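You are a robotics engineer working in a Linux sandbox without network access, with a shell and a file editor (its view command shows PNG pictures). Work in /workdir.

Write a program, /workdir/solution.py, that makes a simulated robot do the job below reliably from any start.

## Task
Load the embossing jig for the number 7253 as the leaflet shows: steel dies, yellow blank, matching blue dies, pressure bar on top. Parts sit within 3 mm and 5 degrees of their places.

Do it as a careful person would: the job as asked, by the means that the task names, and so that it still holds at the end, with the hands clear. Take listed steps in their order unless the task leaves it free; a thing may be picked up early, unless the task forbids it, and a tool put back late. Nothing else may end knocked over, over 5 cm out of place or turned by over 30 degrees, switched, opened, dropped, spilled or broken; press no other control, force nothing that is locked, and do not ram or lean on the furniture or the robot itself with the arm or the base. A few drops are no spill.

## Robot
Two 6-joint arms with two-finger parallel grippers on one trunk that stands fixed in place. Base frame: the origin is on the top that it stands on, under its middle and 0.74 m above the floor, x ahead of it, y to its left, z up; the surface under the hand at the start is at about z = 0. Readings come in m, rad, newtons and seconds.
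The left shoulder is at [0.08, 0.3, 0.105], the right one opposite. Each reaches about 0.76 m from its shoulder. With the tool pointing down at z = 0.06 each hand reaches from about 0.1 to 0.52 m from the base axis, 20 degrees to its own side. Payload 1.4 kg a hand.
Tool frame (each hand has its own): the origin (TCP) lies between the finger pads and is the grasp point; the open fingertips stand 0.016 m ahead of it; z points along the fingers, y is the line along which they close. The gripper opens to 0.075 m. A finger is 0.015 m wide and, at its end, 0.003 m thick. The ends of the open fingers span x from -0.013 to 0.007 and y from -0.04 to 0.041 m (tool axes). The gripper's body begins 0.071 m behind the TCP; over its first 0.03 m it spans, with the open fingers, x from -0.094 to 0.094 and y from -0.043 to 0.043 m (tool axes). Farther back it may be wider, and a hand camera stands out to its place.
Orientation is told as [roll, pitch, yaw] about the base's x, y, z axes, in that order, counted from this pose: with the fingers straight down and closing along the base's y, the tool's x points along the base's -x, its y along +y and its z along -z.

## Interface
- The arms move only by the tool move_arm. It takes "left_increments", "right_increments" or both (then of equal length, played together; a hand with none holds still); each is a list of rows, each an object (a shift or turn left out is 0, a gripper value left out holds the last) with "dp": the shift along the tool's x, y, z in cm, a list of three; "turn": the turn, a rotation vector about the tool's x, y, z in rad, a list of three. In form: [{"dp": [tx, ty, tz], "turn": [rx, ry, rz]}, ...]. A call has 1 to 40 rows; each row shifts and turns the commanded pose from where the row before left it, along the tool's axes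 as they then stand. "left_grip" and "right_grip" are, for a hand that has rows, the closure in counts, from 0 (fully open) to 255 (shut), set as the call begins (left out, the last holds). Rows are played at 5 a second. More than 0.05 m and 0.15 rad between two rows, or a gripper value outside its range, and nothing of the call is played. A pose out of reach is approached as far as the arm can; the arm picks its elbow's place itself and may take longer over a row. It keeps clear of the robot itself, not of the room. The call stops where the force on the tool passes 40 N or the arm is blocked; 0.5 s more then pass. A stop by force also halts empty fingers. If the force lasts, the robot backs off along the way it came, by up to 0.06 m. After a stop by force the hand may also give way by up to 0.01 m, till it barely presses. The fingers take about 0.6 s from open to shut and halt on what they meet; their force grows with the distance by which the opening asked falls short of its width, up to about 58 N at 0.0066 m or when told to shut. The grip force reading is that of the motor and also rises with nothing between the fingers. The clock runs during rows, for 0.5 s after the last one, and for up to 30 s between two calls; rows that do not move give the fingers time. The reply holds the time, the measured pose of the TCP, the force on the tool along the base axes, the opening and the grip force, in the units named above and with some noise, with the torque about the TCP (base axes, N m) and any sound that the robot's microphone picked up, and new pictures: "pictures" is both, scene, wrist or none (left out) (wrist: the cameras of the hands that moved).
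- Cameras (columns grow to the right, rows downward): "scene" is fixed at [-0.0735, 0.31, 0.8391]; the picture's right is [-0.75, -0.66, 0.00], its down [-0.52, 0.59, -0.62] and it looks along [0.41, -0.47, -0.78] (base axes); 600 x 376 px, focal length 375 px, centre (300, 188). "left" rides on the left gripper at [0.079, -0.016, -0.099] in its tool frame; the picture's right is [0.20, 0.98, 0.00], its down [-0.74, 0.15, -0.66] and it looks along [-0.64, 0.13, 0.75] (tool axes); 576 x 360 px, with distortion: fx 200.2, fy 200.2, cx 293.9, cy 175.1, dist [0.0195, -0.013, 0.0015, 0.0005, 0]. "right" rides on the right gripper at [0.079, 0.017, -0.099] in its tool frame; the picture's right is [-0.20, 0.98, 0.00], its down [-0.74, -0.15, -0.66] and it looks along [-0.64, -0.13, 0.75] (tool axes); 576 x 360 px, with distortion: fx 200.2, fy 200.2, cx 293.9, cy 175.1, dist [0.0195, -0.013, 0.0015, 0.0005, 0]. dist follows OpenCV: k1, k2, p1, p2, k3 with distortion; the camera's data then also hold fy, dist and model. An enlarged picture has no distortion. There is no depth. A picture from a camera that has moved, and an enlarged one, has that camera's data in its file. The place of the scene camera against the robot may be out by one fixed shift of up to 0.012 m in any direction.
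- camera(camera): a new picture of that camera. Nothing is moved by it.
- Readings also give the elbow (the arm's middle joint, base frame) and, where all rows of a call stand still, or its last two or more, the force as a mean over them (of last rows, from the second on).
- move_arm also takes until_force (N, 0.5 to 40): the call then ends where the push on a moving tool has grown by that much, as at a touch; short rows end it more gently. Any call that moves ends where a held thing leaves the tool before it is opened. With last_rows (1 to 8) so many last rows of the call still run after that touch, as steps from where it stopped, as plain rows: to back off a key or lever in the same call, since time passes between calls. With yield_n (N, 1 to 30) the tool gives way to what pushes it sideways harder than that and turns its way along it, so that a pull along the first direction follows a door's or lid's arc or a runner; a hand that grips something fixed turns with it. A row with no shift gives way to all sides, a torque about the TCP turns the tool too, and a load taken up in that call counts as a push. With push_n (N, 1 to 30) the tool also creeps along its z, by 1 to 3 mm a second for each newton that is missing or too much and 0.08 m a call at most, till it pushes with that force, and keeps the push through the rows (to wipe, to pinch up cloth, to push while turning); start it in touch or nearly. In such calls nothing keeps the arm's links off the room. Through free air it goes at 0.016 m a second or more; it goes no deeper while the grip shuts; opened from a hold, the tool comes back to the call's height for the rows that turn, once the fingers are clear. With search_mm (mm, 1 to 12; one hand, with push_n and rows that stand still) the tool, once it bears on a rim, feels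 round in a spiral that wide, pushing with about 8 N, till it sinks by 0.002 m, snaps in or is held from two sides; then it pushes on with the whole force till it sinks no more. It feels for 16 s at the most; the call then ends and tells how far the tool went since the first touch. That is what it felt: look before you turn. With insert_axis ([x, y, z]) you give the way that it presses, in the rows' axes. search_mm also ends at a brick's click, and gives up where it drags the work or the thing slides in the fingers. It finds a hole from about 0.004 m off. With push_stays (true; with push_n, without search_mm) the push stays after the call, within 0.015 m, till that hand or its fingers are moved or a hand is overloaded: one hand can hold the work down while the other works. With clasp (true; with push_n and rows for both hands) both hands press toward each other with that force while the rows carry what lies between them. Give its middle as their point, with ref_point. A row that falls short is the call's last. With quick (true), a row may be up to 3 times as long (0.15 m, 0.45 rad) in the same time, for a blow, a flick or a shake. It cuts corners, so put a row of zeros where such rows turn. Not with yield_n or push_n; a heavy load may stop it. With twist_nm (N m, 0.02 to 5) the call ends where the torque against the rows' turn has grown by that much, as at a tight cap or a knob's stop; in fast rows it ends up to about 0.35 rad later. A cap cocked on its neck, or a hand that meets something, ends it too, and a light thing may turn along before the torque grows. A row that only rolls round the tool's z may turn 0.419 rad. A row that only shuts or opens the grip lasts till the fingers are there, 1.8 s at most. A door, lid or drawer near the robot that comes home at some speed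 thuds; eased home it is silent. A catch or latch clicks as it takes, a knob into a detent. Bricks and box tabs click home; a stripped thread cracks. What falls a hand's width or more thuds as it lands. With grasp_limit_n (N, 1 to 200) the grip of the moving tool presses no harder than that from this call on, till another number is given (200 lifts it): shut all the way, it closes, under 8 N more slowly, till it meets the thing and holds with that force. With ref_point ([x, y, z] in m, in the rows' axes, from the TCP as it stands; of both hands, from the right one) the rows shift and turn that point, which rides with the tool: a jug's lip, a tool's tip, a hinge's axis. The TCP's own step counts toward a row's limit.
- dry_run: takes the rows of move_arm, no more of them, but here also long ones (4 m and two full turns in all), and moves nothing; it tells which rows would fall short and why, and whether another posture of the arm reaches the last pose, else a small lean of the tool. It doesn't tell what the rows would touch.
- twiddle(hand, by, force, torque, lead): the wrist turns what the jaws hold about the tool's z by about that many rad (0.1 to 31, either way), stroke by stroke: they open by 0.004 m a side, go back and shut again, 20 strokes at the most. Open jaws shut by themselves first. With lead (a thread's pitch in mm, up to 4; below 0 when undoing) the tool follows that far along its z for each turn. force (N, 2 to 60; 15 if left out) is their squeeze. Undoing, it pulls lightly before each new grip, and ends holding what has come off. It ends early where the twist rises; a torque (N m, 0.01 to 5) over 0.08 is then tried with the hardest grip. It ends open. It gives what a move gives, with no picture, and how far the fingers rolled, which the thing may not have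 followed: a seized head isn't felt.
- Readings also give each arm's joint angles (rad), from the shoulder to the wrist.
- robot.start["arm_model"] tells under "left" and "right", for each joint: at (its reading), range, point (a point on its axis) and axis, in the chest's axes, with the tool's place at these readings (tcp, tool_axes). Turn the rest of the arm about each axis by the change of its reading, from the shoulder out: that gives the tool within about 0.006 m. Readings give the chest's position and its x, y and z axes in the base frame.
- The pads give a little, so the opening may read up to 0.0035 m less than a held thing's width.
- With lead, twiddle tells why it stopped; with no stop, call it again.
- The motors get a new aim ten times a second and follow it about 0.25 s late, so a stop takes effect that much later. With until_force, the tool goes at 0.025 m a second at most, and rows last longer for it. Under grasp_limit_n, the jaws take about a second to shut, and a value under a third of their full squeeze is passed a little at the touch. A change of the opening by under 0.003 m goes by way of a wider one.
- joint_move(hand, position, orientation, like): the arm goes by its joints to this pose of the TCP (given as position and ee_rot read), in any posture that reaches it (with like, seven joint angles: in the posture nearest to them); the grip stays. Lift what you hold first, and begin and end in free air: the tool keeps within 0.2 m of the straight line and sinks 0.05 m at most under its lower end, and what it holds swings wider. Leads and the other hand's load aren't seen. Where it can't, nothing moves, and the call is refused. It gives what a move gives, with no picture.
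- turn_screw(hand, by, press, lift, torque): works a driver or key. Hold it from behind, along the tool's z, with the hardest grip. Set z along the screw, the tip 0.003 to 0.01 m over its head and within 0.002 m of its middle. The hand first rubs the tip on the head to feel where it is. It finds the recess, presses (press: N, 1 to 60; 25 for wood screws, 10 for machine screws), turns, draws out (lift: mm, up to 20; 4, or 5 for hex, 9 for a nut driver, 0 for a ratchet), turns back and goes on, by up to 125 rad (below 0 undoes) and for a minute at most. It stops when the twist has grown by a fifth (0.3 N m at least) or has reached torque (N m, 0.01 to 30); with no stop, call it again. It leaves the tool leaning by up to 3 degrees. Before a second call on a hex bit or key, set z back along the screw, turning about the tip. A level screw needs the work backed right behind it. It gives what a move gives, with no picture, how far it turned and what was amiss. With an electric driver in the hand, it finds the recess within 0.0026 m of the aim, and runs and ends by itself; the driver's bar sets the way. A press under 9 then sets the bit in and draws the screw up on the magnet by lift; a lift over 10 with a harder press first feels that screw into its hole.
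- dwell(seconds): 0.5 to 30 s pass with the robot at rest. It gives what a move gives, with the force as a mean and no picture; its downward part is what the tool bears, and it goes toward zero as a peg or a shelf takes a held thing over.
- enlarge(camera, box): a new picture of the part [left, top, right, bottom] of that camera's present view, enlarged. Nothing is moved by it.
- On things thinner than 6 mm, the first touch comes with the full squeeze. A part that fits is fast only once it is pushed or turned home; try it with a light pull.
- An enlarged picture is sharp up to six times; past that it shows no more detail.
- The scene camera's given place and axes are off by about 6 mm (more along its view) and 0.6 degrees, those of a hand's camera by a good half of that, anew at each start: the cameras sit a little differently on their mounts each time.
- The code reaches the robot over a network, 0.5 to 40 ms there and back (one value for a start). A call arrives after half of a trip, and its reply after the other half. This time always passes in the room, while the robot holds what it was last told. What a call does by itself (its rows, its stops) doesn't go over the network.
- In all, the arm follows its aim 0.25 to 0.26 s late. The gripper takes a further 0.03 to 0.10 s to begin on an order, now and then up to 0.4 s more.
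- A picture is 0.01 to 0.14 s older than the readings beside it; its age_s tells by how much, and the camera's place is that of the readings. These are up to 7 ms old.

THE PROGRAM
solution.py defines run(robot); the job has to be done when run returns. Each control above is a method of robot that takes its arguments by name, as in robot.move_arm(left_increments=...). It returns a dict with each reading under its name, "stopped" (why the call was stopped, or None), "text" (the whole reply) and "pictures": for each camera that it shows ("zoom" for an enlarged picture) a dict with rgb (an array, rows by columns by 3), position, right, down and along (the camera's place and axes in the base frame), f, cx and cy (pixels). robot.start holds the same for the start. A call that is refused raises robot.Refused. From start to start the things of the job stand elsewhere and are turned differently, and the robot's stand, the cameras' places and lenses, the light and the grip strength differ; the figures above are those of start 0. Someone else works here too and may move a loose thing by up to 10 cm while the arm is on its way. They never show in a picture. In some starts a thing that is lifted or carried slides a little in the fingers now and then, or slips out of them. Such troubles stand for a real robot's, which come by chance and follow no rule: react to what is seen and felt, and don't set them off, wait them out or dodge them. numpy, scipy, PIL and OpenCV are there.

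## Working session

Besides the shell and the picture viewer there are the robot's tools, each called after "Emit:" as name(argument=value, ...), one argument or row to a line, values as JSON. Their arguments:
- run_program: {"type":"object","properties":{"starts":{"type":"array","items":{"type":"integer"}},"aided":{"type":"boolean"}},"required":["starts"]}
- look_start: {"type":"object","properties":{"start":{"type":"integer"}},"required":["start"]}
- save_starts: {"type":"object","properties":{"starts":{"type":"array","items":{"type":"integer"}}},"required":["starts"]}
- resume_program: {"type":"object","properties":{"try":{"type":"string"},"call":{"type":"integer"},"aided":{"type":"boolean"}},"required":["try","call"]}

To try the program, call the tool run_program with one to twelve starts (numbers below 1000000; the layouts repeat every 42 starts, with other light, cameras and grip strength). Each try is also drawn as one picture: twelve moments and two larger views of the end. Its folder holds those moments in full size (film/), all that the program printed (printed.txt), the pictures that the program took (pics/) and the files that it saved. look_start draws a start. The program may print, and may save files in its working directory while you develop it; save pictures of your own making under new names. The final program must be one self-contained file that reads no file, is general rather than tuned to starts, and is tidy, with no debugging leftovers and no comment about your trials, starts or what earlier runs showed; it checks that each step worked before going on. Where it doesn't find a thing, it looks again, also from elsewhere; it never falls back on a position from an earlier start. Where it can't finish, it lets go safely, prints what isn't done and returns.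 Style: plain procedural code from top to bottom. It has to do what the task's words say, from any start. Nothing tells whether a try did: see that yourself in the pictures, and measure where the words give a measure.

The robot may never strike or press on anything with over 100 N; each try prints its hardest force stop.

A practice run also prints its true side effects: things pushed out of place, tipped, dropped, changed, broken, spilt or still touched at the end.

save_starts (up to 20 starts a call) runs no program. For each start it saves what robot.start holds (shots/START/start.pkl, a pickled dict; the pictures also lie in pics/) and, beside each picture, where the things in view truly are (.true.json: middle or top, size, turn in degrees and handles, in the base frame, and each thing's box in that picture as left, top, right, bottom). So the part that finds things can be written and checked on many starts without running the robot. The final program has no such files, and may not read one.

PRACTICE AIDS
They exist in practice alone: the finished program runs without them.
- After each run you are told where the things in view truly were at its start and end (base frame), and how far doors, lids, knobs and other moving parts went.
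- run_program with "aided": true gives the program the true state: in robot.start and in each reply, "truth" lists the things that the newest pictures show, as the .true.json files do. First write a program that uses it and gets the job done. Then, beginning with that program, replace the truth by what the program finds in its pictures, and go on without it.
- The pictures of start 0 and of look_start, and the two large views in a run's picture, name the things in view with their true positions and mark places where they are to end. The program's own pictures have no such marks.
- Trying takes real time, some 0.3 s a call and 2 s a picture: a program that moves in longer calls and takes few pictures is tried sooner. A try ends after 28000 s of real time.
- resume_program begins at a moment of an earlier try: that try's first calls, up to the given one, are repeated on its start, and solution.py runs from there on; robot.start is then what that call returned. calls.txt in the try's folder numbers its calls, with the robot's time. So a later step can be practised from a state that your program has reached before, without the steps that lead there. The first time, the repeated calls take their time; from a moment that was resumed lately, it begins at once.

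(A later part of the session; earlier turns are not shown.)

```bash
cd /workdir/dev; cat src/b_vision.py
```

```text
# ---------------------------------------------------------------- pictures

def picture_pose(picture):
    u, _, vt = np.linalg.svd(np.array([picture['right'], picture['down'], picture['along']], float).T)
    return pose(u @ vt, picture['position'])


def make_view(picture, camera_pose, cast):
    """A picture with its camera and a map for each colour; the table sets the white balance, kept in cast."""
    rgb = picture['rgb'].astype(np.float32)
    log = np.log(cv2.GaussianBlur(rgb, (0, 0), 0.7) + 6)
    u, v, light = log[..., 0] - log[..., 1], log[..., 2] - log[..., 1], log.mean(2)
    wood = (u > 0.15) & (u < 0.6) & (v < -0.15) & (v > -0.65) & (log[..., 1] > 3.6)
    if wood.mean() > 0.3:
        cast[:] = np.clip([np.median(u[wood]) - 0.33, np.median(v[wood]) + 0.38], -0.1, 0.1)
    u, v = u - cast[0], v - cast[1]
    light = light - (np.median(light[wood]) if wood.mean() > 0.08 else np.log(100))
    neutral = ramp(np.maximum(abs(u - 0.02), abs(v + 0.03)), 0.22, 0.13)
    maps = {'green': ramp(-u - v, 0.1, 0.24) * ramp(u, 0.14, 0.02) * ramp(v, -0.7, -0.55),
            'yellow': ramp(v, -0.6, -0.85) * ramp(u, 0.5, 0.38) * ramp(light, -0.35, -0.1),
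            'red': ramp(u + 0.85 * v, 0.18, 0.4) * ramp(u, 0.3, 0.45),
            'blue': ramp(v - u, 0.25, 0.55),
            'grey': neutral * ramp(light, 0.5, 0.25),
            'white': neutral * ramp(light, 0.15, 0.45),
            'table': (ramp(u, 0.14, 0.22) * ramp(v, -0.14, -0.24) * ramp(v, -0.8, -0.65)
                      * ramp(u + 0.85 * v, 0.3, 0.18))}
    maps['metal'] = np.minimum(maps['grey'] + maps['white'], 1)
    maps['glare'] = ramp(rgb.min(2), 190, 215)
    return SimpleNamespace(rgb=rgb, maps={name: m.astype(np.float32) for name, m in maps.items()}, pose=camera_pose,
                           f=picture['f'], centre=np.array([picture['cx'], picture['cy']]),
                           clear=np.ones(rgb.shape[:2], np.float32))


def project(view, points):
    local = (np.asarray(points) - view.pose[:3, 3]) @ view.pose[:3, :3]
    return view.f * local[..., :2] / np.maximum(local[..., 2:], 1e-3) + view.centre


def sample(image, pixels):
    at = np.clip(pixels - 0.5, -1e4, 1e4).astype(np.float32)
    return cv2.remap(image, at[..., 0], at[..., 1], cv2.INTER_LINEAR)


def cover(view, points):
    """Marks what a convex body hides in the picture."""
    local = (points - view.pose[:3, 3]) @ view.pose[:3, :3]
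    pixels = np.clip(project(view, points[local[:, 2] > 0.005]), -2e4, 2e4).astype(np.int32)
    if len(pixels) > 2:
        cv2.fillConvexPoly(view.clear, cv2.convexHull(pixels), 0)


def cover_hand(view, tool, opening):
    """Marks what the fingers and the gripper's body hide. A finger's front edge stands back from its pad."""
    sections = [(0.0165, -0.009, 0.0075, 0.0045, 0), (-0.005, -0.016, 0.010, 0.008, 0),
                (-0.052, -0.04, 0.015, 0.026, 0.003), (-0.078, -0.09, 0.015, 0.026, 0.0035)]
    for side, pair in product((-1, 1), zip(sections, sections[1:])):
        cover(view, apply(tool, [(x, side * (opening / 2 + y), z) for z, back, front, thick, recess in pair
                                 for x, y in ((back, 0), (back, thick), (front, recess), (front, thick))]))
    cover(view, apply(tool, list(product((-0.09, 0.02), (-0.05, 0.05), (-0.073, -0.16)))))


# ---------------------------------------------------------------- edge models and their fit

def trace(polygon, z, step, trim=0.0):
    """Points along an anticlockwise polygon, with their outward normals."""
    points, normals = [], []
    for a, b in zip(polygon, np.roll(polygon, -1, 0)):
        length, along = np.linalg.norm(b - a) - 2 * trim, unit(b - a)
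        count = max(1, round(length / step))
        for s in trim + (np.arange(count) + 0.5) / count * length:
            points.append([*(a + along * s), z])
            normals.append([along[1], -along[0], 0])
    return np.array(points), np.array(normals)


def rectangle(width, length):
    return np.array([(-1, -1), (1, -1), (1, 1), (-1, 1)]) * [width / 2, length / 2]


@lru_cache(None)
def outlines(name, face):
    """The edges of the face that is up, in the frame of that stance, and the markings on the thing's own top."""
    kind = kind_of(name)
    (width, length, tall), height = stance(name, face)[1], SIZE[kind][2]
    lines = {'top': trace(rectangle(width, length), tall, 0.002 if kind in DIES else 0.003, min(0.004, width / 4))}
    if kind == 'jig':
        lines['stripe'] = trace(rectangle(0.2, 0.006) + [0, -0.045], height, 0.003, 0.001)
    if kind in HOLES:
        ring = np.array([[np.cos(a), np.sin(a), 0] for a in np.arange(20) * np.pi / 10])
        lines['holes'] = (np.vstack([[0, y, height] + radius * ring for y, radius in HOLES[kind]]),
                          np.vstack([-ring, -ring]))
    if kind == 'steel':
        lines['digit'] = trace(DIGITS[name[-1]], height + RELIEF, 0.0015)
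    if kind == 'blue':
        points, normals = trace(DIGITS[name[-1]], height, 0.0015, 0.0002)
        lines['digit'] = (points + 0.001 * normals, -normals)
    return lines


def flat_edge(points, normals, colour, rule):
    return points, np.cross([0, 0, 1], normals), normals, colour, rule


def body_edges(name, face, eye):
    """The outline of a thing's body, and the creases within it, for an eye in the frame of its stance."""
    colour, rounding = COLOUR[kind_of(name)], 0.0012 if name == 'jig' else 0.0
    points, normals = outlines(name, face)['top']
    ahead, tangents = ((eye - points) * normals).sum(1), np.cross([0, 0, 1], normals)
    near, rim = ahead > 0, points - rounding * (normals + [0, 0, 1])
    rim[near, 2] = 0.0003 if kind_of(name) in DIES else 0.6 * rounding
    out = unit(np.cross(tangents, rim - eye))
    out *= np.sign((out * (normals + np.outer(np.where(near, -1, 1), [0, 0, 1]))).sum(1))[:, None]
    rim += rounding * out
    apart = ahead * points[:, 2] > 0.002 * np.linalg.norm(eye - points, axis=1)
    apart &= kind_of(name) not in DIES or face != 3
    found = [(rim[~near], tangents[~near], out[~near], 'metal' if colour == 'grey' else colour, 'rim'),
             (rim[near], tangents[near], out[near], colour, 'foot')]
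    found.append(flat_edge((points - 0.3 * rounding * (normals + [0, 0, 1]))[apart], normals[apart], colour, 'crease'))
    width, length, tall = stance(name, face)[1]
    for corner in rectangle(width, length) if abs(face) < 3 else []:
        if np.prod((eye[:2] - corner) * corner) < 0:
            upright = np.array([[*corner, z] for z in np.arange(0.003, tall - 0.002, 0.001)])
            out = unit(np.cross([0, 0, 1], upright - eye))
            found.append((upright, 0 * out + [0, 0, 1], out * np.sign(out[0, :2] @ np.sign(corner)), colour, 'foot'))
    return found


def facing(name, eye):
    """1 if an eye in a thing's frame has a fair view of its top, -1 if of its underside, else 0."""
    slope = unit(eye - middle_of(name)[:3, 3])[2]
    return int(np.sign(slope)) * (abs(slope) > 0.3)


def edges(name, frame, eye, pinned):
    """What a thing shows to an eye, in its frame: (points, tangents, normals away from the colour, colour, rule)."""
    kind, face, eye = kind_of(name), face_up(frame), apply(inverse(frame), eye)
    lines, foot, side = outlines(name, face), stance(name, face)[0], facing(name, eye)
    found = [(apply(foot, points), tangents @ foot[:3, :3].T, normals @ foot[:3, :3].T, colour, rule)
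             for points, tangents, normals, colour, rule in body_edges(name, face, apply(inverse(foot), eye))]
    if kind == 'jig':
        found.append(flat_edge(*lines['stripe'], 'yellow', 'rim'))
    for cut in ['holes'] * (kind in HOLES and not pinned) + ['digit'] * (kind == 'blue') if side else []:
        found.append(flat_edge(lines[cut][0] * [1, 1, side > 0], lines[cut][1], COLOUR[kind], 'hole'))
    if kind == 'steel' and (face == 3 or side > 0):
        points, normals = lines['digit']
        far = ((eye - points) * normals).sum(1) < 0.1 * eye[2]
        found.append(flat_edge(points[far], normals[far], 'white', 'rim'))
    return found


def hidden(points, eye, name, frame):
    """Which points a part at this frame hides from the eye."""
    box = corners(name, 0.0015)
    start, end = apply(inverse(frame), points), apply(inverse(frame), eye)
    times = (np.array([box.min(0), box.max(0) + [0, 0, 0.001]])[:, None] - start) / (end - start + 1e-9)
    return np.maximum(times.min(0).max(1), 0) < np.minimum(times.max(0).min(1), 1)


def seek(view, pixels, normals, colour, rule, reach):
    """How far along its normal each edge lies in the picture, and how sure that is."""
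    steps = np.arange(-np.ceil(reach) - 4, np.ceil(reach) + 4.01, 0.5)
    at = pixels[:, None] + normals[:, None] * steps[None, :, None]
    rgb, member = sample(view.rgb, at), sample(view.maps[colour], at)
    inner, outer, light = member[:, 3:-13], member[:, 13:-3], rgb.mean(2) + 8
    slope, drop = np.linalg.norm(rgb[:, 9:-7] - rgb[:, 7:-9], axis=2), np.log(light[:, 4:-12] / light[:, 12:-4])
    if rule == 'hole':
        likely = np.maximum(inner, ramp(drop, 0.5, 1) * 0.6) * ramp(drop, 0.05, 0.3)
    elif rule == 'crease':
        likely = inner * ramp(abs(drop), 0.03, 0.2)
    elif (colour, rule) == ('grey', 'foot'):
        likely = ramp(-drop, 0.05, 0.3) * (1 - outer)
    else:
        likely = inner * (1 - outer)
    if reach < 3.5 and rule in ('rim', 'foot'):
        likely = np.maximum(likely, 0.4)
    steps, contrast = steps[8:-8], slope / (light[:, 8:-8] + 20)
    peak = np.zeros(slope.shape, bool)
    peak[:, 1:-1] = (slope[:, 1:-1] >= slope[:, :-2]) & (slope[:, 1:-1] > slope[:, 2:]) & (contrast[:, 1:-1] > 0.03)
    score = peak * likely * np.sqrt(np.minimum(contrast, 0.5)) * np.exp(-0.7 * (steps / reach) ** 2)
    row, best = np.arange(len(score)), np.clip(score.argmax(1), 2, len(steps) - 3)
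    hump = np.stack([slope[row, best + d] for d in range(-2, 3)], 1)
    hump = np.maximum(hump - 0.5 * hump[:, 2:3], 0) + 1e-9
    sure = (score[row, best] > 0) * likely[row, best] * ramp(contrast[row, best], 0.02, 0.12)
    return steps[best] + 0.5 * hump @ np.arange(-2, 3) / hump.sum(1), sure


def visible(view, points, screens):
    seen = sample(view.clear, project(view, points)[None])[0] > 0.99
    for name, frame in screens.items():
        if name != 'jig' and seen.any():
            seen &= ~hidden(points, view.pose[:3, 3], name, frame)
    return seen


def slopes_at(view, points, across, frame):
    """How far points of a thing move along these directions of the picture as it is shifted and turned."""
    local = (points - view.pose[:3, 3]) @ view.pose[:3, :3]
    shift = np.c_[across, -(across * local[:, :2]).sum(1) / local[:, 2]] * view.f / local[:, 2:] @ view.pose[:3, :3].T
    return np.c_[shift, np.cross(points - frame[:3, 3], shift)]


def pin_rows(view, frame, reach, screens):
    """Rows like those of the edges, for the bright tops of the jig's pins and posts."""
    eye, rows = apply(inverse(frame), view.pose[:3, 3]), [np.zeros((0, 9))]
    for x, y, radius, tip, top in PINS:
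        centre, slant = apply(frame, [[x, y, top]]), (eye[:2] - [x, y]) / (eye[2] - top)
        scale, step = view.f / np.linalg.norm(centre - view.pose[:3, 3]), radius / 6
        if np.linalg.norm(slant) > 1.8 or radius * scale < 2.5 or not visible(view, centre, screens)[0]:
            continue
        span, cell = min(max(reach / scale, 0.0015), 0.012), ground((0, 0), (12 * step,) * 2, step, 0)[..., :2]
        shaft = np.min([np.linalg.norm(cell - slant * depth, axis=2) for depth in np.arange(1, 8) * radius], 0) - radius
        cap = np.linalg.norm(cell, axis=2) - tip
        ring = (np.minimum(shaft, cap) > step) & (cap < 5 * step) & (cell @ unit(slant) < tip)
        grid = apply(frame, ground((x, y), (span + 12 * step,) * 2, step, top))
        match = cv2.matchTemplate(np.log(sample(view.rgb, project(view, grid)).min(2) + 20),
                                  np.float32((cap < 0) / (cap < 0).sum() - ring / ring.sum()), cv2.TM_CCORR)
        grid = grid[12:-12, 12:-12]
        score = match * np.exp(-0.3 * (np.linalg.norm(grid - centre, axis=2) / span) ** 2)
        peak = np.maximum(score - 0.9 * score.max(), 0) + 1e-9
        offset = project(view, np.tensordot(peak, grid, 2) / peak.sum()) - project(view, centre[0])
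        loose = max(1, 0.0012 * scale / reach)
        rows.append(np.c_[slopes_at(view, centre[[0, 0]], np.eye(2), frame) / loose / 2, offset / loose / 2,
                          [ramp(match.max(), 0.1, 0.35)] * 2, [20, 20]])
    return np.vstack(rows)


def edge_rows(view, name, frame, reach, riders, screens, pinned):
    """For each visible edge point: how a motion of the thing shifts it in the picture, its offset, its weight."""
    pieces = {name: frame, **{part: frame @ seat for part, seat in riders.items()}}
    rows = [pin_rows(view, frame, reach, {**pieces, **screens}) if name == 'jig' else np.zeros((0, 9))]
    for piece, where in pieces.items():
        others = {other: there for other, there in {**pieces, **screens}.items() if other != piece}
        for points, tangents, normals, colour, rule in edges(piece, where, view.pose[:3, 3], pinned or piece != name):
            seen = visible(view, apply(where, points), others) if len(points) else []
            if not any(seen):
                continue
            world, axes = apply(where, points[seen]), where[:3, :3].T
            pixels = project(view, world)
            along = unit(project(view, world + 1e-4 * tangents[seen] @ axes) - pixels)
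            across = np.c_[along[:, 1], -along[:, 0]]
            across *= np.sign(((project(view, world + 1e-4 * normals[seen] @ axes) - pixels) * across).sum(1))[:, None]
            offsets, sure = seek(view, pixels, across, colour, rule, reach)
            worth = 0.5 if rule == 'foot' or (rule, piece) == ('crease', 'jig') else 1
            dazzled = sample(view.maps['glare'], pixels[:, None] + across[:, None] * [[-3], [3]]).min(1)
            rows.append(np.c_[slopes_at(view, world, across, frame), offsets, sure, worth * (1 - 0.95 * dazzled)])
    return np.vstack(rows)


def match_edges(views, name, guess, spread, doubt, riders, screens, pinned):
    """Draws a thing's edges onto those in the pictures, from coarse to fine."""
    frame, axes = guess.copy(), np.kron(np.eye(2), guess[:3, :3])
    prior = axes @ np.diag(1 / np.square(spread)) @ axes.T
    scales = [view.f / np.linalg.norm(view.pose[:3, 3] - guess[:3, 3]) for view in views]
    for level in doubt * 0.65 ** np.arange(int(np.log(doubt * max(scales) / 2) / np.log(1 / 0.65)) + 3):
        reaches = [np.clip(level * scale, 2, 40) for scale in scales]
        blocks = [edge_rows(view, name, frame, reach, riders, screens, pinned) for view, reach in zip(views, reaches)]
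        rows, reach = np.vstack(blocks), np.repeat(reaches, [len(block) for block in blocks])
        if len(rows) < 30:
            return SimpleNamespace(pose=guess, quality=0.0, support=0.0, ends=0.0)
        slopes, offsets, sure, worth = rows[:, :6], *rows[:, 6:].T
        done, step = np.r_[frame[:3, 3] - guess[:3, 3], turn_of(frame[:3, :3] @ guess[:3, :3].T)], np.zeros(6)
        for width in (0.6, 0.4, 0.3, 0.3, 0.3):
            weight = sure * worth / (1 + ((offsets - slopes @ step) / (width * reach)) ** 2) ** 2 * 4 / reach ** 2
            information = slopes.T @ (slopes * weight[:, None])
            step = np.linalg.solve(information + prior, slopes.T @ (weight * offsets) - prior @ done)
        frame = pose(rotation(step[3:]) @ frame[:3, :3], frame[:3, 3] + step[:3])
    good, worth = (sure > 0.2) & (abs(offsets - slopes @ step) < 1), np.minimum(worth, 8)
    ends = worth * (abs(slopes[:, :3] @ frame[:3, :2]).argmax(1) == (name != 'jig'))
    return SimpleNamespace(pose=frame, quality=np.average(good, weights=worth), support=good @ worth,
                           ends=(good @ ends + 0.5) / (ends.sum() + 1), error=np.linalg.inv(information + np.eye(6)))


def fit(views, name, guess, spread, doubt, riders={}, screens={}, pinned=False):
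    """The pose near the guess at which a thing's edges lie on those in the pictures, and the share of them that do.

    spread is how far it may be shifted along and turned about the guess's axes, doubt how far its edges may be.
    riders are parts that sit on the thing (in its frame), screens are parts that may hide it. A pinned part
    has pins in its holes. A long thing whose sides fit is slid along them till its ends fit too.
    """
    first = best = match_edges(views, name, guess, spread, doubt, riders, screens, pinned)
    if kind_of(name) not in DIES and first.quality > 0.5 and not (pinned and name == 'bar'):
        for shift in (0.008, -0.008, 0.018, -0.018, 0.03, -0.03):
            if best.ends < 0.48:
                slid = shifted(first.pose, shift * first.pose[:3, int(name != 'jig')])
                found = match_edges(views, name, slid, spread, 0.006, riders, screens, pinned)
                if found.ends > max(best.ends, 0.3) + 0.1 and found.quality > first.quality - 0.02:
                    best = found
    if name == 'jig':
        best.quality *= 0.6 + 0.4 * ramp(best.ends, 0.3, 0.5)
    return best


# ---------------------------------------------------------------- finding things in a picture

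def ground(centre, half, step, z):
    """A grid of points on a level plane; its rows run along y and its columns along x."""
    x, y = (c + np.arange(-round(h / step), round(h / step) + 1) * step for c, h in zip(centre, half))
    return np.dstack([*np.meshgrid(x, y), np.full((len(y), len(x)), z)])


def disc(diameter):
    return cv2.getStructuringElement(cv2.MORPH_ELLIPSE, (diameter | 1,) * 2)


def overhead(view, image, grid):
    """An image of the view as it lies on the grid, without what is hidden or seen too flat."""
    rays = grid - view.pose[:3, 3]
    steep = -rays[..., 2] > 0.3 * np.linalg.norm(rays, axis=2)
    return sample(image * view.clear, project(view, grid)) * steep


def long_guesses(view, name, z):
    """Poses of the patches that have the colour and the size of the jig, the blank or the bar."""
    grid = ground((0.4, 0), (0.6, 1.0), 0.002, z + SIZE[name][2] / 2)
    patch = (overhead(view, view.maps[COLOUR[name]], grid) > 0.5).astype(np.uint8)
    patch = cv2.morphologyEx(patch, cv2.MORPH_CLOSE, disc(9))
    guesses, (short, long) = [], sorted(SIZE[name][:2])
    for contour in cv2.findContours(patch, cv2.RETR_EXTERNAL, cv2.CHAIN_APPROX_SIMPLE)[0]:
        (x, y), (a, b), angle = cv2.minAreaRect(grid[contour[:, 0, 1], contour[:, 0, 0], :2].astype(np.float32))
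        if 0.8 < max(a, b) / long < 1.3 and 0.7 * short < min(a, b) < 1.25 * short + 0.025:
            yaw = np.radians(angle) + (0 if (a > b) == (name == 'jig') else np.pi / 2)
            guesses.append(lying(x, y, z, yaw))
    return guesses


def shows_stripe(view, frame):
    """Whether the yellow stripe shows on the side where a jig at this pose has it, and not on the other."""
    band = ground((0, -0.045), (0.094, 0.002), 0.002, SIZE['jig'][2])
    own, other = (overhead(view, view.maps['yellow'], apply(frame, band * [1, side, 1])).mean() for side in (1, -1))
    return own > 0.08 + 3 * other


def turned_patch(polygon, degrees, step, half):
    """A picture, 2 * half + 1 pixels wide, of a polygon turned about its middle."""
    points = polygon @ rz(np.radians(degrees))[:2, :2].T / step + half
    empty = np.zeros((2 * half + 1,) * 2, np.float32)
    return cv2.fillPoly(empty, [np.round(points * 16).astype(np.int32)], 1.0, shift=4)


def die_shade(view, kind):
    return np.minimum(view.maps['grey'] + view.maps['white'], 1) if kind == 'steel' else view.maps['blue']


def die_spots(view, kind):
    """Places within the arms' reach where a patch of a die's size and colour lies on the bare table."""
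    grid = ground((0.42, 0), (0.42, 1.05), 0.003, 0.012)
    body, table, score = overhead(view, die_shade(view, kind), grid), overhead(view, view.maps['table'], grid), 0
    for degrees in range(0, 180, 15):
        top, gap, wide = (turned_patch(rectangle(0.026 + more, 0.06 + more), degrees, 0.003, 20)
                          for more in (0, 0.024, 0.04))
        around = cv2.filter2D(table, -1, (wide - gap) / (wide - gap).sum())
        score = np.maximum(score, cv2.filter2D(body, -1, top / top.sum()) * ramp(around, 0.5, 0.85))
    score *= np.min([np.linalg.norm(grid[..., :2] - base[:2], axis=2) for base in BASE.values()], 0) < 0.8
    score, spots = score * (score >= cv2.dilate(score, disc(13))), []
    while score.max() > 0.35 and len(spots) < 6:
        spots.append(grid.reshape(-1, 3)[score.argmax()] * [1, 1, 0])
        score *= np.linalg.norm(grid - spots[-1], axis=2) > 0.04
    return spots


def pattern_size(kind):
    """The size of a pixel of a thing's pattern, and how many of them lie on each side of its middle."""
    step = 0.001 if kind in DIES else 0.002
    return step, round(np.hypot(*SIZE[kind][:2]) / 2 / step) + 6


@lru_cache(None)
def pattern(name, face, degrees):
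    """A picture of the face that is up: high on the body, low around it and on a die's digit."""
    kind = kind_of(name)
    (step, half), (width, length, _) = pattern_size(kind), stance(name, face)[1]
    top, mask = (turned_patch(rectangle(width + more, length + more), degrees, step, half)
                 for more in (-step, 12 * step))
    if (kind, face) in (('steel', 3), ('blue', 3), ('blue', -3)):
        digit = DIGITS[name[-1]] * [1, np.sign(face)]
        top -= turned_patch(digit, degrees, step, half) * (2 if kind == 'steel' else 1.5)
    top = cv2.GaussianBlur(top, (0, 0), 1.0)
    top = (top - top[mask > 0].mean()) * mask
    return top / np.linalg.norm(top)


def best_match(view, names, guess, reach, turns):
    """(score, name, pose) for the name, shift and turn (in degrees) of the guess that match the picture best."""
    kind, face = kind_of(names[0]), face_up(guess)
    (step, half), (foot, size) = pattern_size(kind), stance(names[0], face)
    grid = ground((0, 0), (reach + half * step,) * 2, step, size[2] + (kind == 'steel') * RELIEF / 2)
    world, grid = apply(guess @ foot, grid), grid[half:-half, half:-half, :2]
    body = overhead(view, view.maps[COLOUR[kind]], world)
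    if kind == 'blue':
        blue = overhead(view, view.rgb[..., 2], world)
        top = np.percentile(blue[body > 0.5], 70) if (body > 0.5).any() else 255
        body = body * ramp(blue, 0.4 * top + 1, 0.9 * top + 2)
    else:
        body = body - overhead(view, view.maps['white' if kind == 'steel' else 'table'], world)
    ranked, near = [], 1 - 1.5 * np.linalg.norm(grid, axis=2)
    for name, degrees in product(names, turns):
        match = near * cv2.matchTemplate(body.astype(np.float32), pattern(name, face, degrees), cv2.TM_CCORR)
        ranked.append((match.max(), name, degrees, *grid.reshape(-1, 2)[match.argmax()]))
    score, name, degrees, x, y = max(ranked)
    return score, name, guess @ foot @ lying(x, y, 0, np.radians(degrees)) @ inverse(foot)


def grain(image, faint):
    """The edges in a colour image as two maps, which hold their strength and their doubled direction."""
    slope = sum((cv2.Sobel(layer, -1, 1, 0) + 1j * cv2.Sobel(layer, -1, 0, 1)) ** 2 for layer in cv2.split(image))
    slope /= abs(slope) + (8 * faint) ** 2
    return np.float32(np.dstack([slope.real, slope.imag]))


def box_pattern(screen, place, box, axes):
    """The grain and the shape of a box that is turned so, as an eye that looks straight at it sees it."""
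    faces = np.zeros((3, 2 * screen.centre + 1, 2 * screen.centre + 1), np.uint8)
    for face, sides, away in zip(faces, box.T, screen.pose[:3, 2] @ axes):
        pixels = project(screen, place + box[sides * away <= 0] @ axes.T)
        cv2.fillConvexPoly(face, cv2.convexHull(np.int32(16 * pixels)), 255, cv2.LINE_AA, 4)
    lines, shape = grain(np.dstack(faces) / 255, 0.3), np.minimum(faces.sum(0) / 255, 1)
    ring = cv2.dilate(shape, disc(7)) - shape
    return np.float32(np.dstack([lines / np.linalg.norm(lines, axis=2).sum(),
                                 0.5 * shape / shape.sum() - 0.25 * ring / ring.sum()]))


def tumbled_dies(view, name, place, reach, others):
    """Poses of any tilt near a place at which a die's box matches the picture; others are known dies like it."""
    step, half, eye = 0.0015, 30, view.pose[:3, 3]
    ray, depth = unit(place - eye), np.linalg.norm(place - eye)
    right = unit(np.cross(view.pose[:3, 1], ray))
    screen = SimpleNamespace(pose=pose(np.c_[right, np.cross(ray, right), ray], eye), f=depth / step, centre=half)
    grid = apply(screen.pose, ground((0, 0), (reach + half * step,) * 2, step, depth))
    pixels, points = project(view, grid), grid[half:-half, half:-half].reshape(-1, 3)
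    clear = cv2.erode(sample(view.clear, pixels), disc(3))
    body = sample(die_shade(view, kind_of(name)), pixels) * clear
    for other, frame in others.items():
        body[hidden(2 * grid.reshape(-1, 3) - eye, eye, other, frame).reshape(body.shape)] *= 0.5
    light = np.log(sample(cv2.GaussianBlur(view.rgb, (0, 0), 0.3 + 0.3 * view.f / screen.f), pixels) + 20)
    lines = grain(light, 0.06) * (clear * cv2.dilate(body, disc(5)))[..., None]
    image, ranked = np.dstack([cv2.GaussianBlur(lines, (0, 0), 0.8), body]), []
    yaws, rolls = np.arange(18) * np.pi / 18, np.arange(8) * np.pi / 8
    for yaw, pitch, roll in product(yaws, (0, 0.3, -0.3, 0.65, -0.65, 1.4), rolls):
        axes = rz(yaw) @ rx(pitch) @ ry(roll)
        match = cv2.matchTemplate(image, box_pattern(screen, place, corners(name) - middle_of(name)[:3, 3], axes),
                                  cv2.TM_CCORR)
        ranked.append((match.max(), pose(axes, points[match.argmax()])))
    found = []
    for _, frame in sorted(ranked, key=lambda entry: -entry[0])[:300]:
        if sum(distance(frame, other) < 0.015 for other in found) < 8:
            found.append(frame)
    return [flip for frame in found[:28] for flip in flips(name, frame @ inverse(middle_of(name)))]


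def tumbled_strips(view, name, place, reach):
    """Poses near a place for the blank or the bar: its best match at several heights, tilted this way and that."""
    level = [best_match(view, [name], lying(*place[:2], z, 0), reach, range(0, 180, 3))
             for z in (0, 0.018, 0.036, 0.055)]
    rolls = (0, np.pi / 2) if name == 'bar' else (0, -0.5, 0.5)
    return [frame @ middle_of(name) @ pose(rx(pitch) @ ry(roll)) @ inverse(middle_of(name))
            for _, _, frame in sorted(level, key=lambda match: -match[0])[:3]
            for pitch, roll in product((0, -0.12, 0.12, -0.25, 0.25), rolls)]


@lru_cache(None)
def marking(name):
    """A grid on a die's top and how light the die is there: a bright digit, or a dark digit and dark holes."""
    blue = kind_of(name) == 'blue'
    grid = ground((0, 0), (0.013, 0.031 if blue else 0.018), 0.0005, 0.014 if blue else 0.0155)
    shape = cv2.fillPoly(np.zeros(grid.shape[:2], np.float32),
                         [np.round((DIGITS[name[-1]] - grid[0, 0, :2]) * 2000).astype(np.int32)], 1.0)
    if blue:
        shape = -cv2.dilate(shape, disc(5))
        for y, radius in HOLES['blue']:
            shape[np.linalg.norm(grid[..., :2] - [0, y], axis=2) < radius] = -1
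    return grid, cv2.GaussianBlur(shape, (0, 0), 1.5)


def read_digit(view, kind, frame):
    """(agreement, name, pose) for the digit that a die shows, and the way round at which the die then lies."""
    readings = [(0.0, kind, frame)]
    for digit, turned in product(NUMBER, flips(kind, frame)):
        grid, shape = marking(f'{kind} {digit}')
        side = facing(kind, apply(inverse(turned), view.pose[:3, 3]))
        pixels = project(view, apply(turned, grid * [1, 1, side > 0]))
        seen = sample(view.clear, pixels) > 0.99
        if seen.mean() > 0.6 and (side > 0 or (side, kind) == (-1, 'blue')):
            channel = 2 if kind == 'blue' or face_up(turned) == 3 else 0
            light, shape = sample(view.rgb[..., channel], pixels)[seen], shape[seen]
            readings.append((unit(light - light.mean()) @ unit(shape - shape.mean()), f'{kind} {digit}', turned))
    return max(readings, key=lambda reading: reading[0])


def fingertip(view, point):
    """The direction, in the camera's axes, of a fingertip that shows against the table near this point."""
    size = int(0.016 * view.f / np.linalg.norm(point - view.pose[:3, 3]))
    left, top = np.maximum(project(view, point) - size, 0).astype(int)
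    window = np.s_[top:top + 2 * size, left:left + 2 * size]
    table, warmth = view.maps['table'][window] > 0.5, view.rgb[window][..., 0] - view.rgb[window][..., 2]
    if table.mean() < 0.4:
        return None
    cool = cv2.resize(warmth, None, fx=4, fy=4, interpolation=cv2.INTER_CUBIC) < 0.55 * np.median(warmth[table])
    labels = cv2.connectedComponents(cool.astype(np.uint8))[1]
    rows, columns = np.nonzero(labels == 1 + np.bincount(labels[-1], minlength=2)[1:].argmax())
    millimetre = size / 4
    widths = [np.sum(rows == rows.min(initial=10000) + int(depth * millimetre)) / millimetre for depth in (1, 4, 7)]
    if not (2.5 < widths[0] < 5 and 5 < widths[1] < 8.5 and 7.5 < widths[2] < 12.5):
        return None
    pixel = [left + (columns[rows < rows.min() + 1.3 * millimetre].mean() + 0.5) / 4, top + rows.min() / 4]
    return unit(np.r_[(pixel - view.centre) / view.f, 1])
```

```bash
cd /workdir/dev; cat src/a_geometry.py src/c_motion.py; cat rp1.py; cat aa5.py
```

```text
"""Loads the embossing jig: steel dies, yellow blank, blue dies, pressure bar.

The hand cameras find the things and measure their poses by fitting edge models to the pictures. Each part is
picked up, turned or handed over by way of the table where the arms need that, steered over its pins by sight,
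lowered and checked. A part that no hand can grasp is first pushed or drawn into the open; one that has been moved
or has slipped is sought anew. Lengths are in metres, angles in radians, poses are 4 x 4 matrices in the base frame.
"""
from contextlib import suppress
from functools import lru_cache
from itertools import compress, product
from types import SimpleNamespace

import cv2
import numpy as np
from scipy.spatial.transform import Rotation

# ---------------------------------------------------------------- the things
# A thing's frame has its origin under its middle. A part's x runs across it and its y along it, toward the top
# of the digit. The jig's x runs along it and its y away from the yellow stripe.

NUMBER, DIES = '7253', ('steel', 'blue')
ORDER = ['steel ' + d for d in NUMBER] + ['blank'] + ['blue ' + d for d in NUMBER] + ['bar']
SIZE = {'jig': (0.29, 0.1, 0.016), 'steel': (0.032, 0.068, 0.014), 'blue': (0.032, 0.068, 0.014),
        'blank': (0.045, 0.22, 0.001), 'bar': (0.018, 0.26, 0.014)}
COLOUR = {'jig': 'green', 'steel': 'grey', 'blue': 'blue', 'blank': 'yellow', 'bar': 'red'}
SEAT = {'steel': 0.016, 'blank': 0.032, 'blue': 0.033, 'bar': 0.047}
FEET, BATTEN, RELIEF, PIN_TOP, POST_TOP = 0.005, 0.018, 0.002, 0.045, 0.066
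# Holes as (y, radius); pins and posts as (x, y, radius, radius of the tip, top).
HOLES = {kind: [(0.02645, 0.0032), (-0.02553, 0.0022)] for kind in DIES}
HOLES['bar'] = [(0.117, 0.0055), (-0.117, 0.0055)]
PINS = [(x, y, radius, tip, PIN_TOP) for x in (-0.075, -0.025, 0.025, 0.075)
        for y, radius, tip in ((0.02645, 0.0027, 0.0017), (-0.02553, 0.00175, 0.001))]
PINS += [(x, 0.0, 0.00465, 0.0032, POST_TOP) for x in (-0.117, 0.117)]
# Outlines of the digits, anticlockwise, in tenths of a millimetre.
DIGITS = {
    '7': """102,149 -102,149 -102,100 45,100 2,33 -32,-29 -53,-94 -58,-149 3,-149 7,-103 18,-57 30,-25 52,21
            102,102""",
    '2': """-57,138 -73,127 -87,111 -97,88 -100,69 -44,65 -35,86 -24,99 -7,105 10,105 23,101 34,91 39,78 39,55
            32,38 23,26 3,6 -51,-38 -90,-84 -104,-109 -104,-149 103,-149 103,-104 -33,-104 -19,-79 9,-54 62,-11
            86,19 94,34 98,51 97,87 89,109 81,120 65,134 49,142 20,150 -25,148""",
    '5': """-88,149 -98,-16 -42,-16 -33,-7 -18,1 -9,3 15,1 30,-7 39,-18 46,-38 46,-57 38,-82 26,-94 10,-101
            -11,-102 -32,-95 -41,-86 -50,-68 -106,-73 -101,-95 -93,-110 -76,-128 -47,-143 -17,-150 13,-150
            43,-142 71,-127 88,-109 98,-92 105,-69 106,-28 98,1 85,21 73,32 54,43 26,50 -4,49 -41,34 -36,106
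            89,106 89,149""",
    '3': """12,150 -24,147 -56,137 -84,113 -93,98 -99,69 -45,65 -37,86 -25,97 -10,103 3,103 23,98 31,90 38,74
            36,49 22,33 8,27 -31,24 -31,-21 7,-21 32,-31 44,-48 45,-69 39,-86 23,-99 -5,-103 -30,-94 -42,-80
            -48,-63 -105,-67 -102,-85 -93,-106 -84,-119 -63,-136 -37,-146 -19,-150 29,-148 59,-139 76,-128
            89,-115 103,-80 104,-59 101,-41 88,-19 76,-9 44,5 76,23 87,36 96,63 96,83 84,115 67,132 45,143"""}
DIGITS = {d: np.array([p.split(',') for p in text.split()], float) / 1e4 for d, text in DIGITS.items()}

# ---------------------------------------------------------------- the arms
# Joints: turn of the base, shoulder, elbow, wrist pitch, wrist side tilt, roll.

HANDS = ('left', 'right')
SIDE = {'left': 1, 'right': -1}
BASE = {hand: np.array([0.06, 0.3 * SIDE[hand], 0.105]) for hand in HANDS}
SHOULDER, UPPER_ARM, FOREARM, KINK, WRIST = 0.02, 0.264, np.hypot(0.245, 0.06), np.arctan2(0.06, 0.245), 0.074
TOOL = np.array([0.044, 0.0, 0.1663])
LIMITS = np.array([[-2.58, 2.58], [-1.536, 2.059], [KINK + 0.15, 3.054], [-1.536, 1.536], [-1.535, 1.535],
                   [-2.059, 2.059]])
DOWN = np.diag([-1.0, 1.0, -1.0])
FRICTION = np.radians([0.08, 0.42, 0.45, 0.17, 0.14, 0.15])
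OPEN = 0.075


def rotation(vector):
    return cv2.Rodrigues(np.asarray(vector, float).reshape(3, 1))[0]


def turn_of(matrix):
    return Rotation.from_matrix(matrix[:3, :3]).as_rotvec()


def rx(angle):
    return rotation([angle, 0, 0])


def ry(angle):
    return rotation([0, angle, 0])


def rz(angle):
    return rotation([0, 0, angle])


def pose(axes=np.eye(3), place=(0, 0, 0)):
    result = np.eye(4)
    result[:3, :3], result[:3, 3] = axes, place
    return result


def inverse(frame):
    return pose(frame[:3, :3].T, -frame[:3, :3].T @ frame[:3, 3])


def apply(frame, points):
    return np.asarray(points, float) @ frame[:3, :3].T + frame[:3, 3]


def shifted(frame, shift):
    return pose(frame[:3, :3], frame[:3, 3] + shift)


def raised(frame, height):
    return shifted(frame, [0, 0, height])


def distance(a, b):
    return np.linalg.norm(a[:3, 3] - b[:3, 3])


def yaw_of(frame):
    return np.arctan2(frame[1, 0], frame[0, 0])


def tilt_of(frame):
    return np.arccos(np.clip(frame[2, 2], -1, 1))


def lying(x, y, z, yaw):
    return pose(rz(yaw), [x, y, z])


def wrap(angle):
    return (angle + np.pi) % (2 * np.pi) - np.pi


def unit(vectors):
    return vectors / (np.linalg.norm(vectors, axis=-1, keepdims=True) + 1e-12)


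def ramp(value, zero, one):
    return np.clip((value - zero) / (one - zero), 0, 1)


def kind_of(name):
    return name.split()[0]


def corners(name, margin=0.0):
    width, length, height = SIZE[kind_of(name)]
    return np.array(list(product((-width / 2 - margin, width / 2 + margin),
                                 (-length / 2 - margin, length / 2 + margin), (0, height))))


def middle_of(name):
    return pose(place=[0, 0, SIZE[kind_of(name)][2] / 2])


def flips(name, frame):
    """The four poses of a part that fill the same box."""
    return [frame @ middle_of(name) @ pose(np.diag(signs)) @ inverse(middle_of(name))
            for signs in ((1, 1, 1), (-1, -1, 1), (1, -1, -1), (-1, 1, -1))]


def face_up(frame):
    """Which face of a thing at this pose is uppermost: 1, 2, 3 for its x, y, z, below zero for the opposite ones."""
    axis = int(abs(frame[2, :3]).argmax())
    return (axis + 1) * int(np.sign(frame[2, axis]))


@lru_cache(None)
def stance(name, face):
    """A frame like a thing's own, and its size in it, for the thing standing with this face up."""
    size, up = np.array(SIZE[kind_of(name)]), np.eye(3)[abs(face) - 1] * np.sign(face)
    across = np.eye(3)[0 if abs(face) == 3 else 2]
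    axes = np.c_[across, np.cross(up, across), up]
    return pose(axes, middle_of(name)[:3, 3] - up * size[abs(face) - 1] / 2), abs(size @ axes)


def foot_of(name, frame):
    return frame @ stance(name, face_up(frame))[0]


def settled(name, frame, z):
    """The pose at which a thing stands level, at height z, on the face that is lowest now."""
    foot = foot_of(name, frame)
    return lying(*foot[:2, 3], z, yaw_of(foot)) @ inverse(foot) @ frame


def slots(name):
    """The poses in the jig's frame that are right for a part."""
    kind = kind_of(name)
    if kind in DIES:
        return [lying(0.05 * (NUMBER.index(name[-1]) - 1.5), 0, SEAT[kind], 0)]
    return [lying(0, 0, SEAT[kind], yaw) for yaw in (np.pi / 2, -np.pi / 2)]


def forward(hand, joints):
    base, shoulder, elbow, wrist, side, roll = joints
    forearm, pitch = shoulder + elbow - KINK, shoulder + elbow + wrist - np.pi
    out = SHOULDER + UPPER_ARM * np.sin(shoulder) + FOREARM * np.sin(forearm) - WRIST * np.sin(pitch)
    up = UPPER_ARM * np.cos(shoulder) + FOREARM * np.cos(forearm) - WRIST * np.cos(pitch)
    axes = rz(base) @ ry(pitch) @ rx(side) @ rz(roll) @ DOWN
    return pose(axes, BASE[hand] + [out * np.cos(base), out * np.sin(base), up] + axes @ TOOL)


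def joints_for(hand, tool):
    """The joints for a tool pose; beyond its reach the arm is stretched toward it."""
    wrist = tool[:3, 3] - tool[:3, :3] @ TOOL - BASE[hand]
    base = np.arctan2(wrist[1], wrist[0])
    axes = rz(-base) @ tool[:3, :3] @ DOWN
    side, pitch = -np.arcsin(np.clip(axes[1, 2], -1, 1)), np.arctan2(axes[0, 2], axes[2, 2])
    out, up = np.hypot(wrist[0], wrist[1]) - SHOULDER + WRIST * np.sin(pitch), wrist[2] + WRIST * np.cos(pitch)
    bend = np.arccos(np.clip((out ** 2 + up ** 2 - UPPER_ARM ** 2 - FOREARM ** 2) / (2 * UPPER_ARM * FOREARM), -1, 1))
    shoulder = np.arctan2(out, up) - np.arctan2(FOREARM * np.sin(bend), UPPER_ARM + FOREARM * np.cos(bend))
    return np.array([base, shoulder, bend + KINK, np.pi + pitch - shoulder - bend - KINK, side,
                     np.arctan2(axes[1, 0], axes[1, 1])])


# ---------------------------------------------------------------- the robot's state

# The model holds for each arm six joint offsets, two rates of sag and a shift, then the jig's x, y and yaw.
ARM_GUESS = [0, -0.005, 0.008, 0, 0, 0, 0.015, -0.003, 0, 0, -0.003]
ARM_DOUBT = [0.012, 0.012, 0.015, 0.035, 0.035, 0.04, 0.006, 0.005, 0.003, 0.003, 0.003]


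class Trouble(Exception):
    """A step has not worked."""


def read_pose(reading, hand):
    return pose(Rotation.from_euler('xyz', reading[hand + '_ee_rot']).as_matrix() @ DOWN, reading[hand + '_position'])


def first_model(start):
    """The first guess at the model and its covariance. At the start the fingertips are read about right."""
    mix = np.eye(25)
    for first, hand in zip((0, 11), HANDS):
        tool = read_pose(start, hand)
        moved = [true_pose(1e-5 * e, hand, joints_for(hand, tool)) for e in np.eye(25)[first:first + 8]]
        mix[first + 8:first + 11, first:first + 8] = np.transpose([(tool - frame)[:3, 3] for frame in moved]) / 1e-5
    return mix @ (ARM_GUESS * 2 + [0, 0, 0]), mix @ np.diag(np.square(ARM_DOUBT * 2 + [1, 1, 3])) @ mix.T


def new_bot(robot):
    """All that the program knows. traces holds the poses at which things were last seen for sure."""
    start = robot.start
    bot = SimpleNamespace(robot=robot, reading=start, arms={}, lenses={}, things={}, traces={}, loaded={}, held=None,
                          tried=[], duds=[], floor=np.zeros(FLOOR.shape[:2], np.float32))
    bot.model, bot.doubt = first_model(start)
    for camera, picture in start['pictures'].items():
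        bot.lenses[camera] = SimpleNamespace(pose=picture_pose(picture), f=picture['f'], cast=np.zeros(2),
                                             centre=np.array([picture['cx'], picture['cy']]),
                                             size=np.array(picture['rgb'].shape[1::-1]))
    for hand in HANDS:
        tool = read_pose(start, hand)
        bot.arms[hand] = SimpleNamespace(command=tool, side=np.zeros(6), trim=np.zeros(6), parked=False, adrift=False,
                                         mount=inverse(tool) @ bot.lenses[hand].pose)
    return bot


def forget(bot, name):
    bot.traces.setdefault(name, bot.things.pop(name))


def joint_errors(model, hand, joints):
    """How far the true joints are from their readings: fixed offsets, and the sag under the arm's weight."""
    errors = model[11 * HANDS.index(hand):]
    forearm = FOREARM * np.sin(joints[1] + joints[2] - KINK)
    return errors[:6] + [0, errors[6] * (2 * UPPER_ARM * np.sin(joints[1]) + forearm), errors[7] * forearm, 0, 0, 0]


def arm_shift(model, hand):
    return model[11 * HANDS.index(hand):][8:11]


def true_pose(model, hand, joints):
    return shifted(forward(hand, joints + joint_errors(model, hand, joints)), arm_shift(model, hand))


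def read_joints(bot, hand):
    return joints_for(hand, read_pose(bot.reading, hand))


def tool_pose(bot, hand):
    return true_pose(bot.model, hand, read_joints(bot, hand))


def motor_joints(bot, hand, tool):
    joints = joints_for(hand, shifted(tool, -arm_shift(bot.model, hand)))
    return joints - joint_errors(bot.model, hand, joints)


def radius_of(hand, frame):
    return np.linalg.norm(frame[:2, 3] - BASE[hand][:2])


def at_radius(hand, frame, radius):
    return shifted(frame, unit(np.r_[frame[:2, 3] - BASE[hand][:2], 0]) * (radius - radius_of(hand, frame)))


def leeway(bot, hand, tool):
    """The angle by which the joints, read and true, keep off their limits; below zero the pose is out of reach."""
    read, true = motor_joints(bot, hand, tool), joints_for(hand, at_radius(hand, tool, radius_of(hand, tool) + 0.003))
    least = joints_for(hand, shifted(tool, -arm_shift(bot.model, hand)))[2] - LIMITS[2, 0]
    return min(least, np.min([read - LIMITS[:, 0], LIMITS[:, 1] - read]),
               np.min([true - LIMITS[:, 0], LIMITS[:, 1] - true]) + 0.035)


def opening(bot, hand):
    return bot.reading[hand + '_gripper_width']


def learn(bot, hand, name, found, z):
    """Corrects the model by the sight of a thing that lies level at height z; the jig also keeps its place.

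    Returns the thing's pose under the corrected model.
    """
    joints, in_tool = read_joints(bot, hand), inverse(tool_pose(bot, hand)) @ found.pose

    def misfit(model):
        frame = true_pose(model, hand, joints) @ in_tool
        return np.r_[frame[:2, 3] - model[-3:-1], frame[2, 3] - z, -frame[1, 2], frame[0, 2],
                     wrap(yaw_of(frame) - model[-1])]

    used = list(range(6)) if name == 'jig' else [2, 3, 4]
    noise = (4 * found.error + np.diag(np.square([0.0013] * 3 + [0.006] * 3)))[np.ix_(used, used)]
    slopes = np.transpose([misfit(bot.model + 1e-5 * e) - misfit(bot.model) for e in np.eye(25)])[used] / 1e-5
    error = misfit(bot.model)[used]

    def surprise():
        return error @ np.linalg.solve(slopes @ bot.doubt @ slopes.T + noise, error)

    if name == 'jig' and surprise() > 25:
        bot.doubt[-3:, -3:] += np.eye(3)
    if surprise() < 40:
        gain = bot.doubt @ slopes.T @ np.linalg.inv(slopes @ bot.doubt @ slopes.T + noise)
        bot.model, bot.doubt = bot.model - gain @ error, bot.doubt - gain @ slopes @ bot.doubt
        bot.doubt += np.diag(np.square(([0.0004] * 8 + [0.0001] * 3) * 2 + [0.0003, 0.0003, 0.001]))
    return tool_pose(bot, hand) @ in_tool


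def look(bot, camera, points=None):
    """A new view from a camera: all that it sees, or enlarged so that it just shows these points."""
    lens = bot.lenses[camera]
    if camera in HANDS:
        lens.pose = tool_pose(bot, camera) @ bot.arms[camera].mount
    middle, half = lens.size / 2, lens.size / 2
    if points is not None:
        pixels = np.clip(project(lens, points), 0, lens.size)
        half = half * np.clip((np.ptp(pixels, axis=0) / lens.size).max(), 1 / 6, 1)
        middle = np.clip((pixels.min(0) + pixels.max(0)) / 2, half, lens.size - half)
    box = [int(value) for value in np.round([*(middle - half), *(middle + half)])]
    view = make_view(bot.robot.enlarge(camera=camera, box=box)['pictures']['zoom'], lens.pose, lens.cast)
    view.clear[:3], view.clear[-3:], view.clear[:, :3], view.clear[:, -3:] = 0, 0, 0, 0
    if camera in HANDS:
        cover_hand(view, tool_pose(bot, camera), opening(bot, camera))
    return view


# ---------------------------------------------------------------- moving

def between(start, goal, step, angle):
    """Poses along the straight way to the goal, the goal included."""
    shift, turn = goal[:3, 3] - start[:3, 3], turn_of(inverse(start) @ goal)
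    count = max(1, int(np.ceil(max(np.linalg.norm(shift) / step, np.linalg.norm(turn) / angle))))
    return [pose(start[:3, :3] @ rotation(turn * s), start[:3, 3] + shift * s) for s in np.arange(1, count + 1) / count]


def row_to(start, goal):
    step = inverse(start) @ goal
    return {'dp': (100 * step[:3, 3]).tolist(), 'turn': turn_of(step).tolist()}


def play(bot, hand, rows, width=None, **options):
    """Plays rows. A stop or a row that falls short leaves the arm adrift: its commanded pose is only known roughly."""
    arm = bot.arms[hand]
    arm.parked = False
    if width is not None:
        options[hand + '_grip'] = int(round(255 * (1 - np.clip(width, 0, OPEN) / OPEN)))
    for first in range(0, len(rows), 40):
        bot.reading = bot.robot.move_arm(**{hand + '_increments': rows[first:first + 40]}, **options)
        arm.adrift |= bool(bot.reading['stopped']) or 'out of reach' in bot.reading['text']
        if bot.reading['stopped']:
            raise Trouble(f"the {hand} arm was stopped: {bot.reading['stopped']}")


def anchor(bot, hand):
    """Makes the measured pose the commanded one, by a move that goes nowhere."""
    arm, reading = bot.arms[hand], bot.reading
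    arm.command, arm.trim = read_pose(reading, hand), np.zeros(6)
    with suppress(bot.robot.Refused):
        bot.reading = bot.robot.joint_move(hand=hand, position=reading[hand + '_position'],
                                           orientation=reading[hand + '_ee_rot'], like=reading[hand + '_joint angles'])
        arm.adrift = False


def move(bot, hand, goals, width=None, step=0.03, rest=1, free=True):
    """Takes the tool through the goals, leading each joint by its friction. In free air it learns what else lags."""
    if bot.arms[hand].adrift:
        anchor(bot, hand)
    arm, here, last, rows = bot.arms[hand], tool_pose(bot, hand), read_joints(bot, hand), []
    for goal in goals:
        for frame in between(here, goal, step, 0.12):
            wanted = motor_joints(bot, hand, frame)
            arm.side, last = np.clip(arm.side + (wanted - last) / 0.0015, -1, 1), wanted
            for command in between(arm.command, forward(hand, wanted + arm.trim + FRICTION * arm.side), 0.045, 0.145):
                rows.append(row_to(arm.command, command))
                arm.command = command
        here = goal
    play(bot, hand, rows + [{}] * rest, width)
    if free:
        arm.trim = arm.trim + 0.7 * (last - read_joints(bot, hand))
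        arm.adrift |= abs(arm.trim).max() > 0.04
        if distance(tool_pose(bot, hand), here) > 0.025:
            arm.adrift = True
            raise Trouble(f'the {hand} arm has not got to its goal')


def lower(bot, hand, goal, step, up=(0, 0, 1)):
    """Comes down on a line through the goal step by step, so that friction keeps each joint on one side."""
    height = max(tool_pose(bot, hand)[2, 3] - goal[2, 3], 0)
    for rest in np.linspace(height, 0, int(np.ceil(height / step)) + 1)[1:]:
        if tool_pose(bot, hand)[2, 3] - goal[2, 3] > rest + 0.0005:
            move(bot, hand, [shifted(goal, np.multiply(up, rest / up[2]))], step=0.012)


def sink(bot, hand, goal):
    """Goes down toward the goal until it is there or rests on something, pressing only lightly."""
    lead = 0.008
    while lead < 0.015:
        height = tool_pose(bot, hand)[2, 3] - goal[2, 3]
        if height < 0.002:
            return
        move(bot, hand, [raised(goal, max(height - lead, 0.007 - lead))], step=0.003, rest=2, free=False)
        if tool_pose(bot, hand)[2, 3] - goal[2, 3] > height - 0.0015:
            lead += 0.005


def lift(bot, hand, height):
    """Raises the hand, straight up as far as the arm reaches."""
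    here = tool_pose(bot, hand)
    move(bot, hand, [within_reach(bot, hand, raised(here, height * s)) for s in (0.1, 0.4, 0.7, 1)], step=0.008)


def grip(bot, hand, width, **options):
    play(bot, hand, [{}] * 5, width, **options)


from ld import *
import sol_old, sys, glob
out=[]
for run in sys.argv[2:]:
    V,F=load_log(f'../runs/{run}/log.pkl'); seen=set()
    for f in F:
        if not f['name'].startswith(tuple(sys.argv[1].split(','))) or f['by'] not in ('see_held','sits','sight') or (f['views'][0],f['by']) in seen: continue
        seen.add((f['views'][0],f['by']))
        vs=[view(V[i],p) for i,p in zip(f['views'],f['poses'])]
        a=(f['name'],f['guess'],f['spread'],f['doubt'],f['riders'],f['screens'],f['pinned'])
        o=sol_old.fit(vs,*a); n=fit(vs,*a)
        m=middle_of(f['name'])
        out.append((run,f['views'][0],f['name'],f['by'],f['pinned'],o.quality,n.quality,1000*distance(o.pose@m,n.pose@m),np.degrees(np.linalg.norm(turn_of(inverse(o.pose)@n.pose))),1000*distance(o.pose@m,f['guess']@m),1000*distance(n.pose@m,f['guess']@m)))
A=np.array([r[5:] for r in out]); print(len(A),'mean q',A[:,:2].mean(0)*100,'median shift',np.median(A[:,2]),'low',(A[:,:2]<0.5).sum(0))
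for r in out:
    if abs(r[5]-r[6])>0.12 or r[7]>1.5 or r[6]<0.45: print(*r[:5],'q %.2f %.2f d %.1f %.1fdeg from guess %.1f %.1f'%r[5:])
from ld import *
import sys
V,F=load_log('../runs/%s_start%s/log.pkl'%tuple(sys.argv[1:3]))
for i in map(int,sys.argv[3:]):
    fs=[f for f in F if f['views'][0]==i]
    for f in sorted(fs,key=lambda f:-f['quality'])[:16]: print(i,[k for k,g in enumerate(fs) if g is f][0],f['name'],'q%.2f'%f['quality'],fmt(f['pose']),'from',fmt(f['guess']))
```

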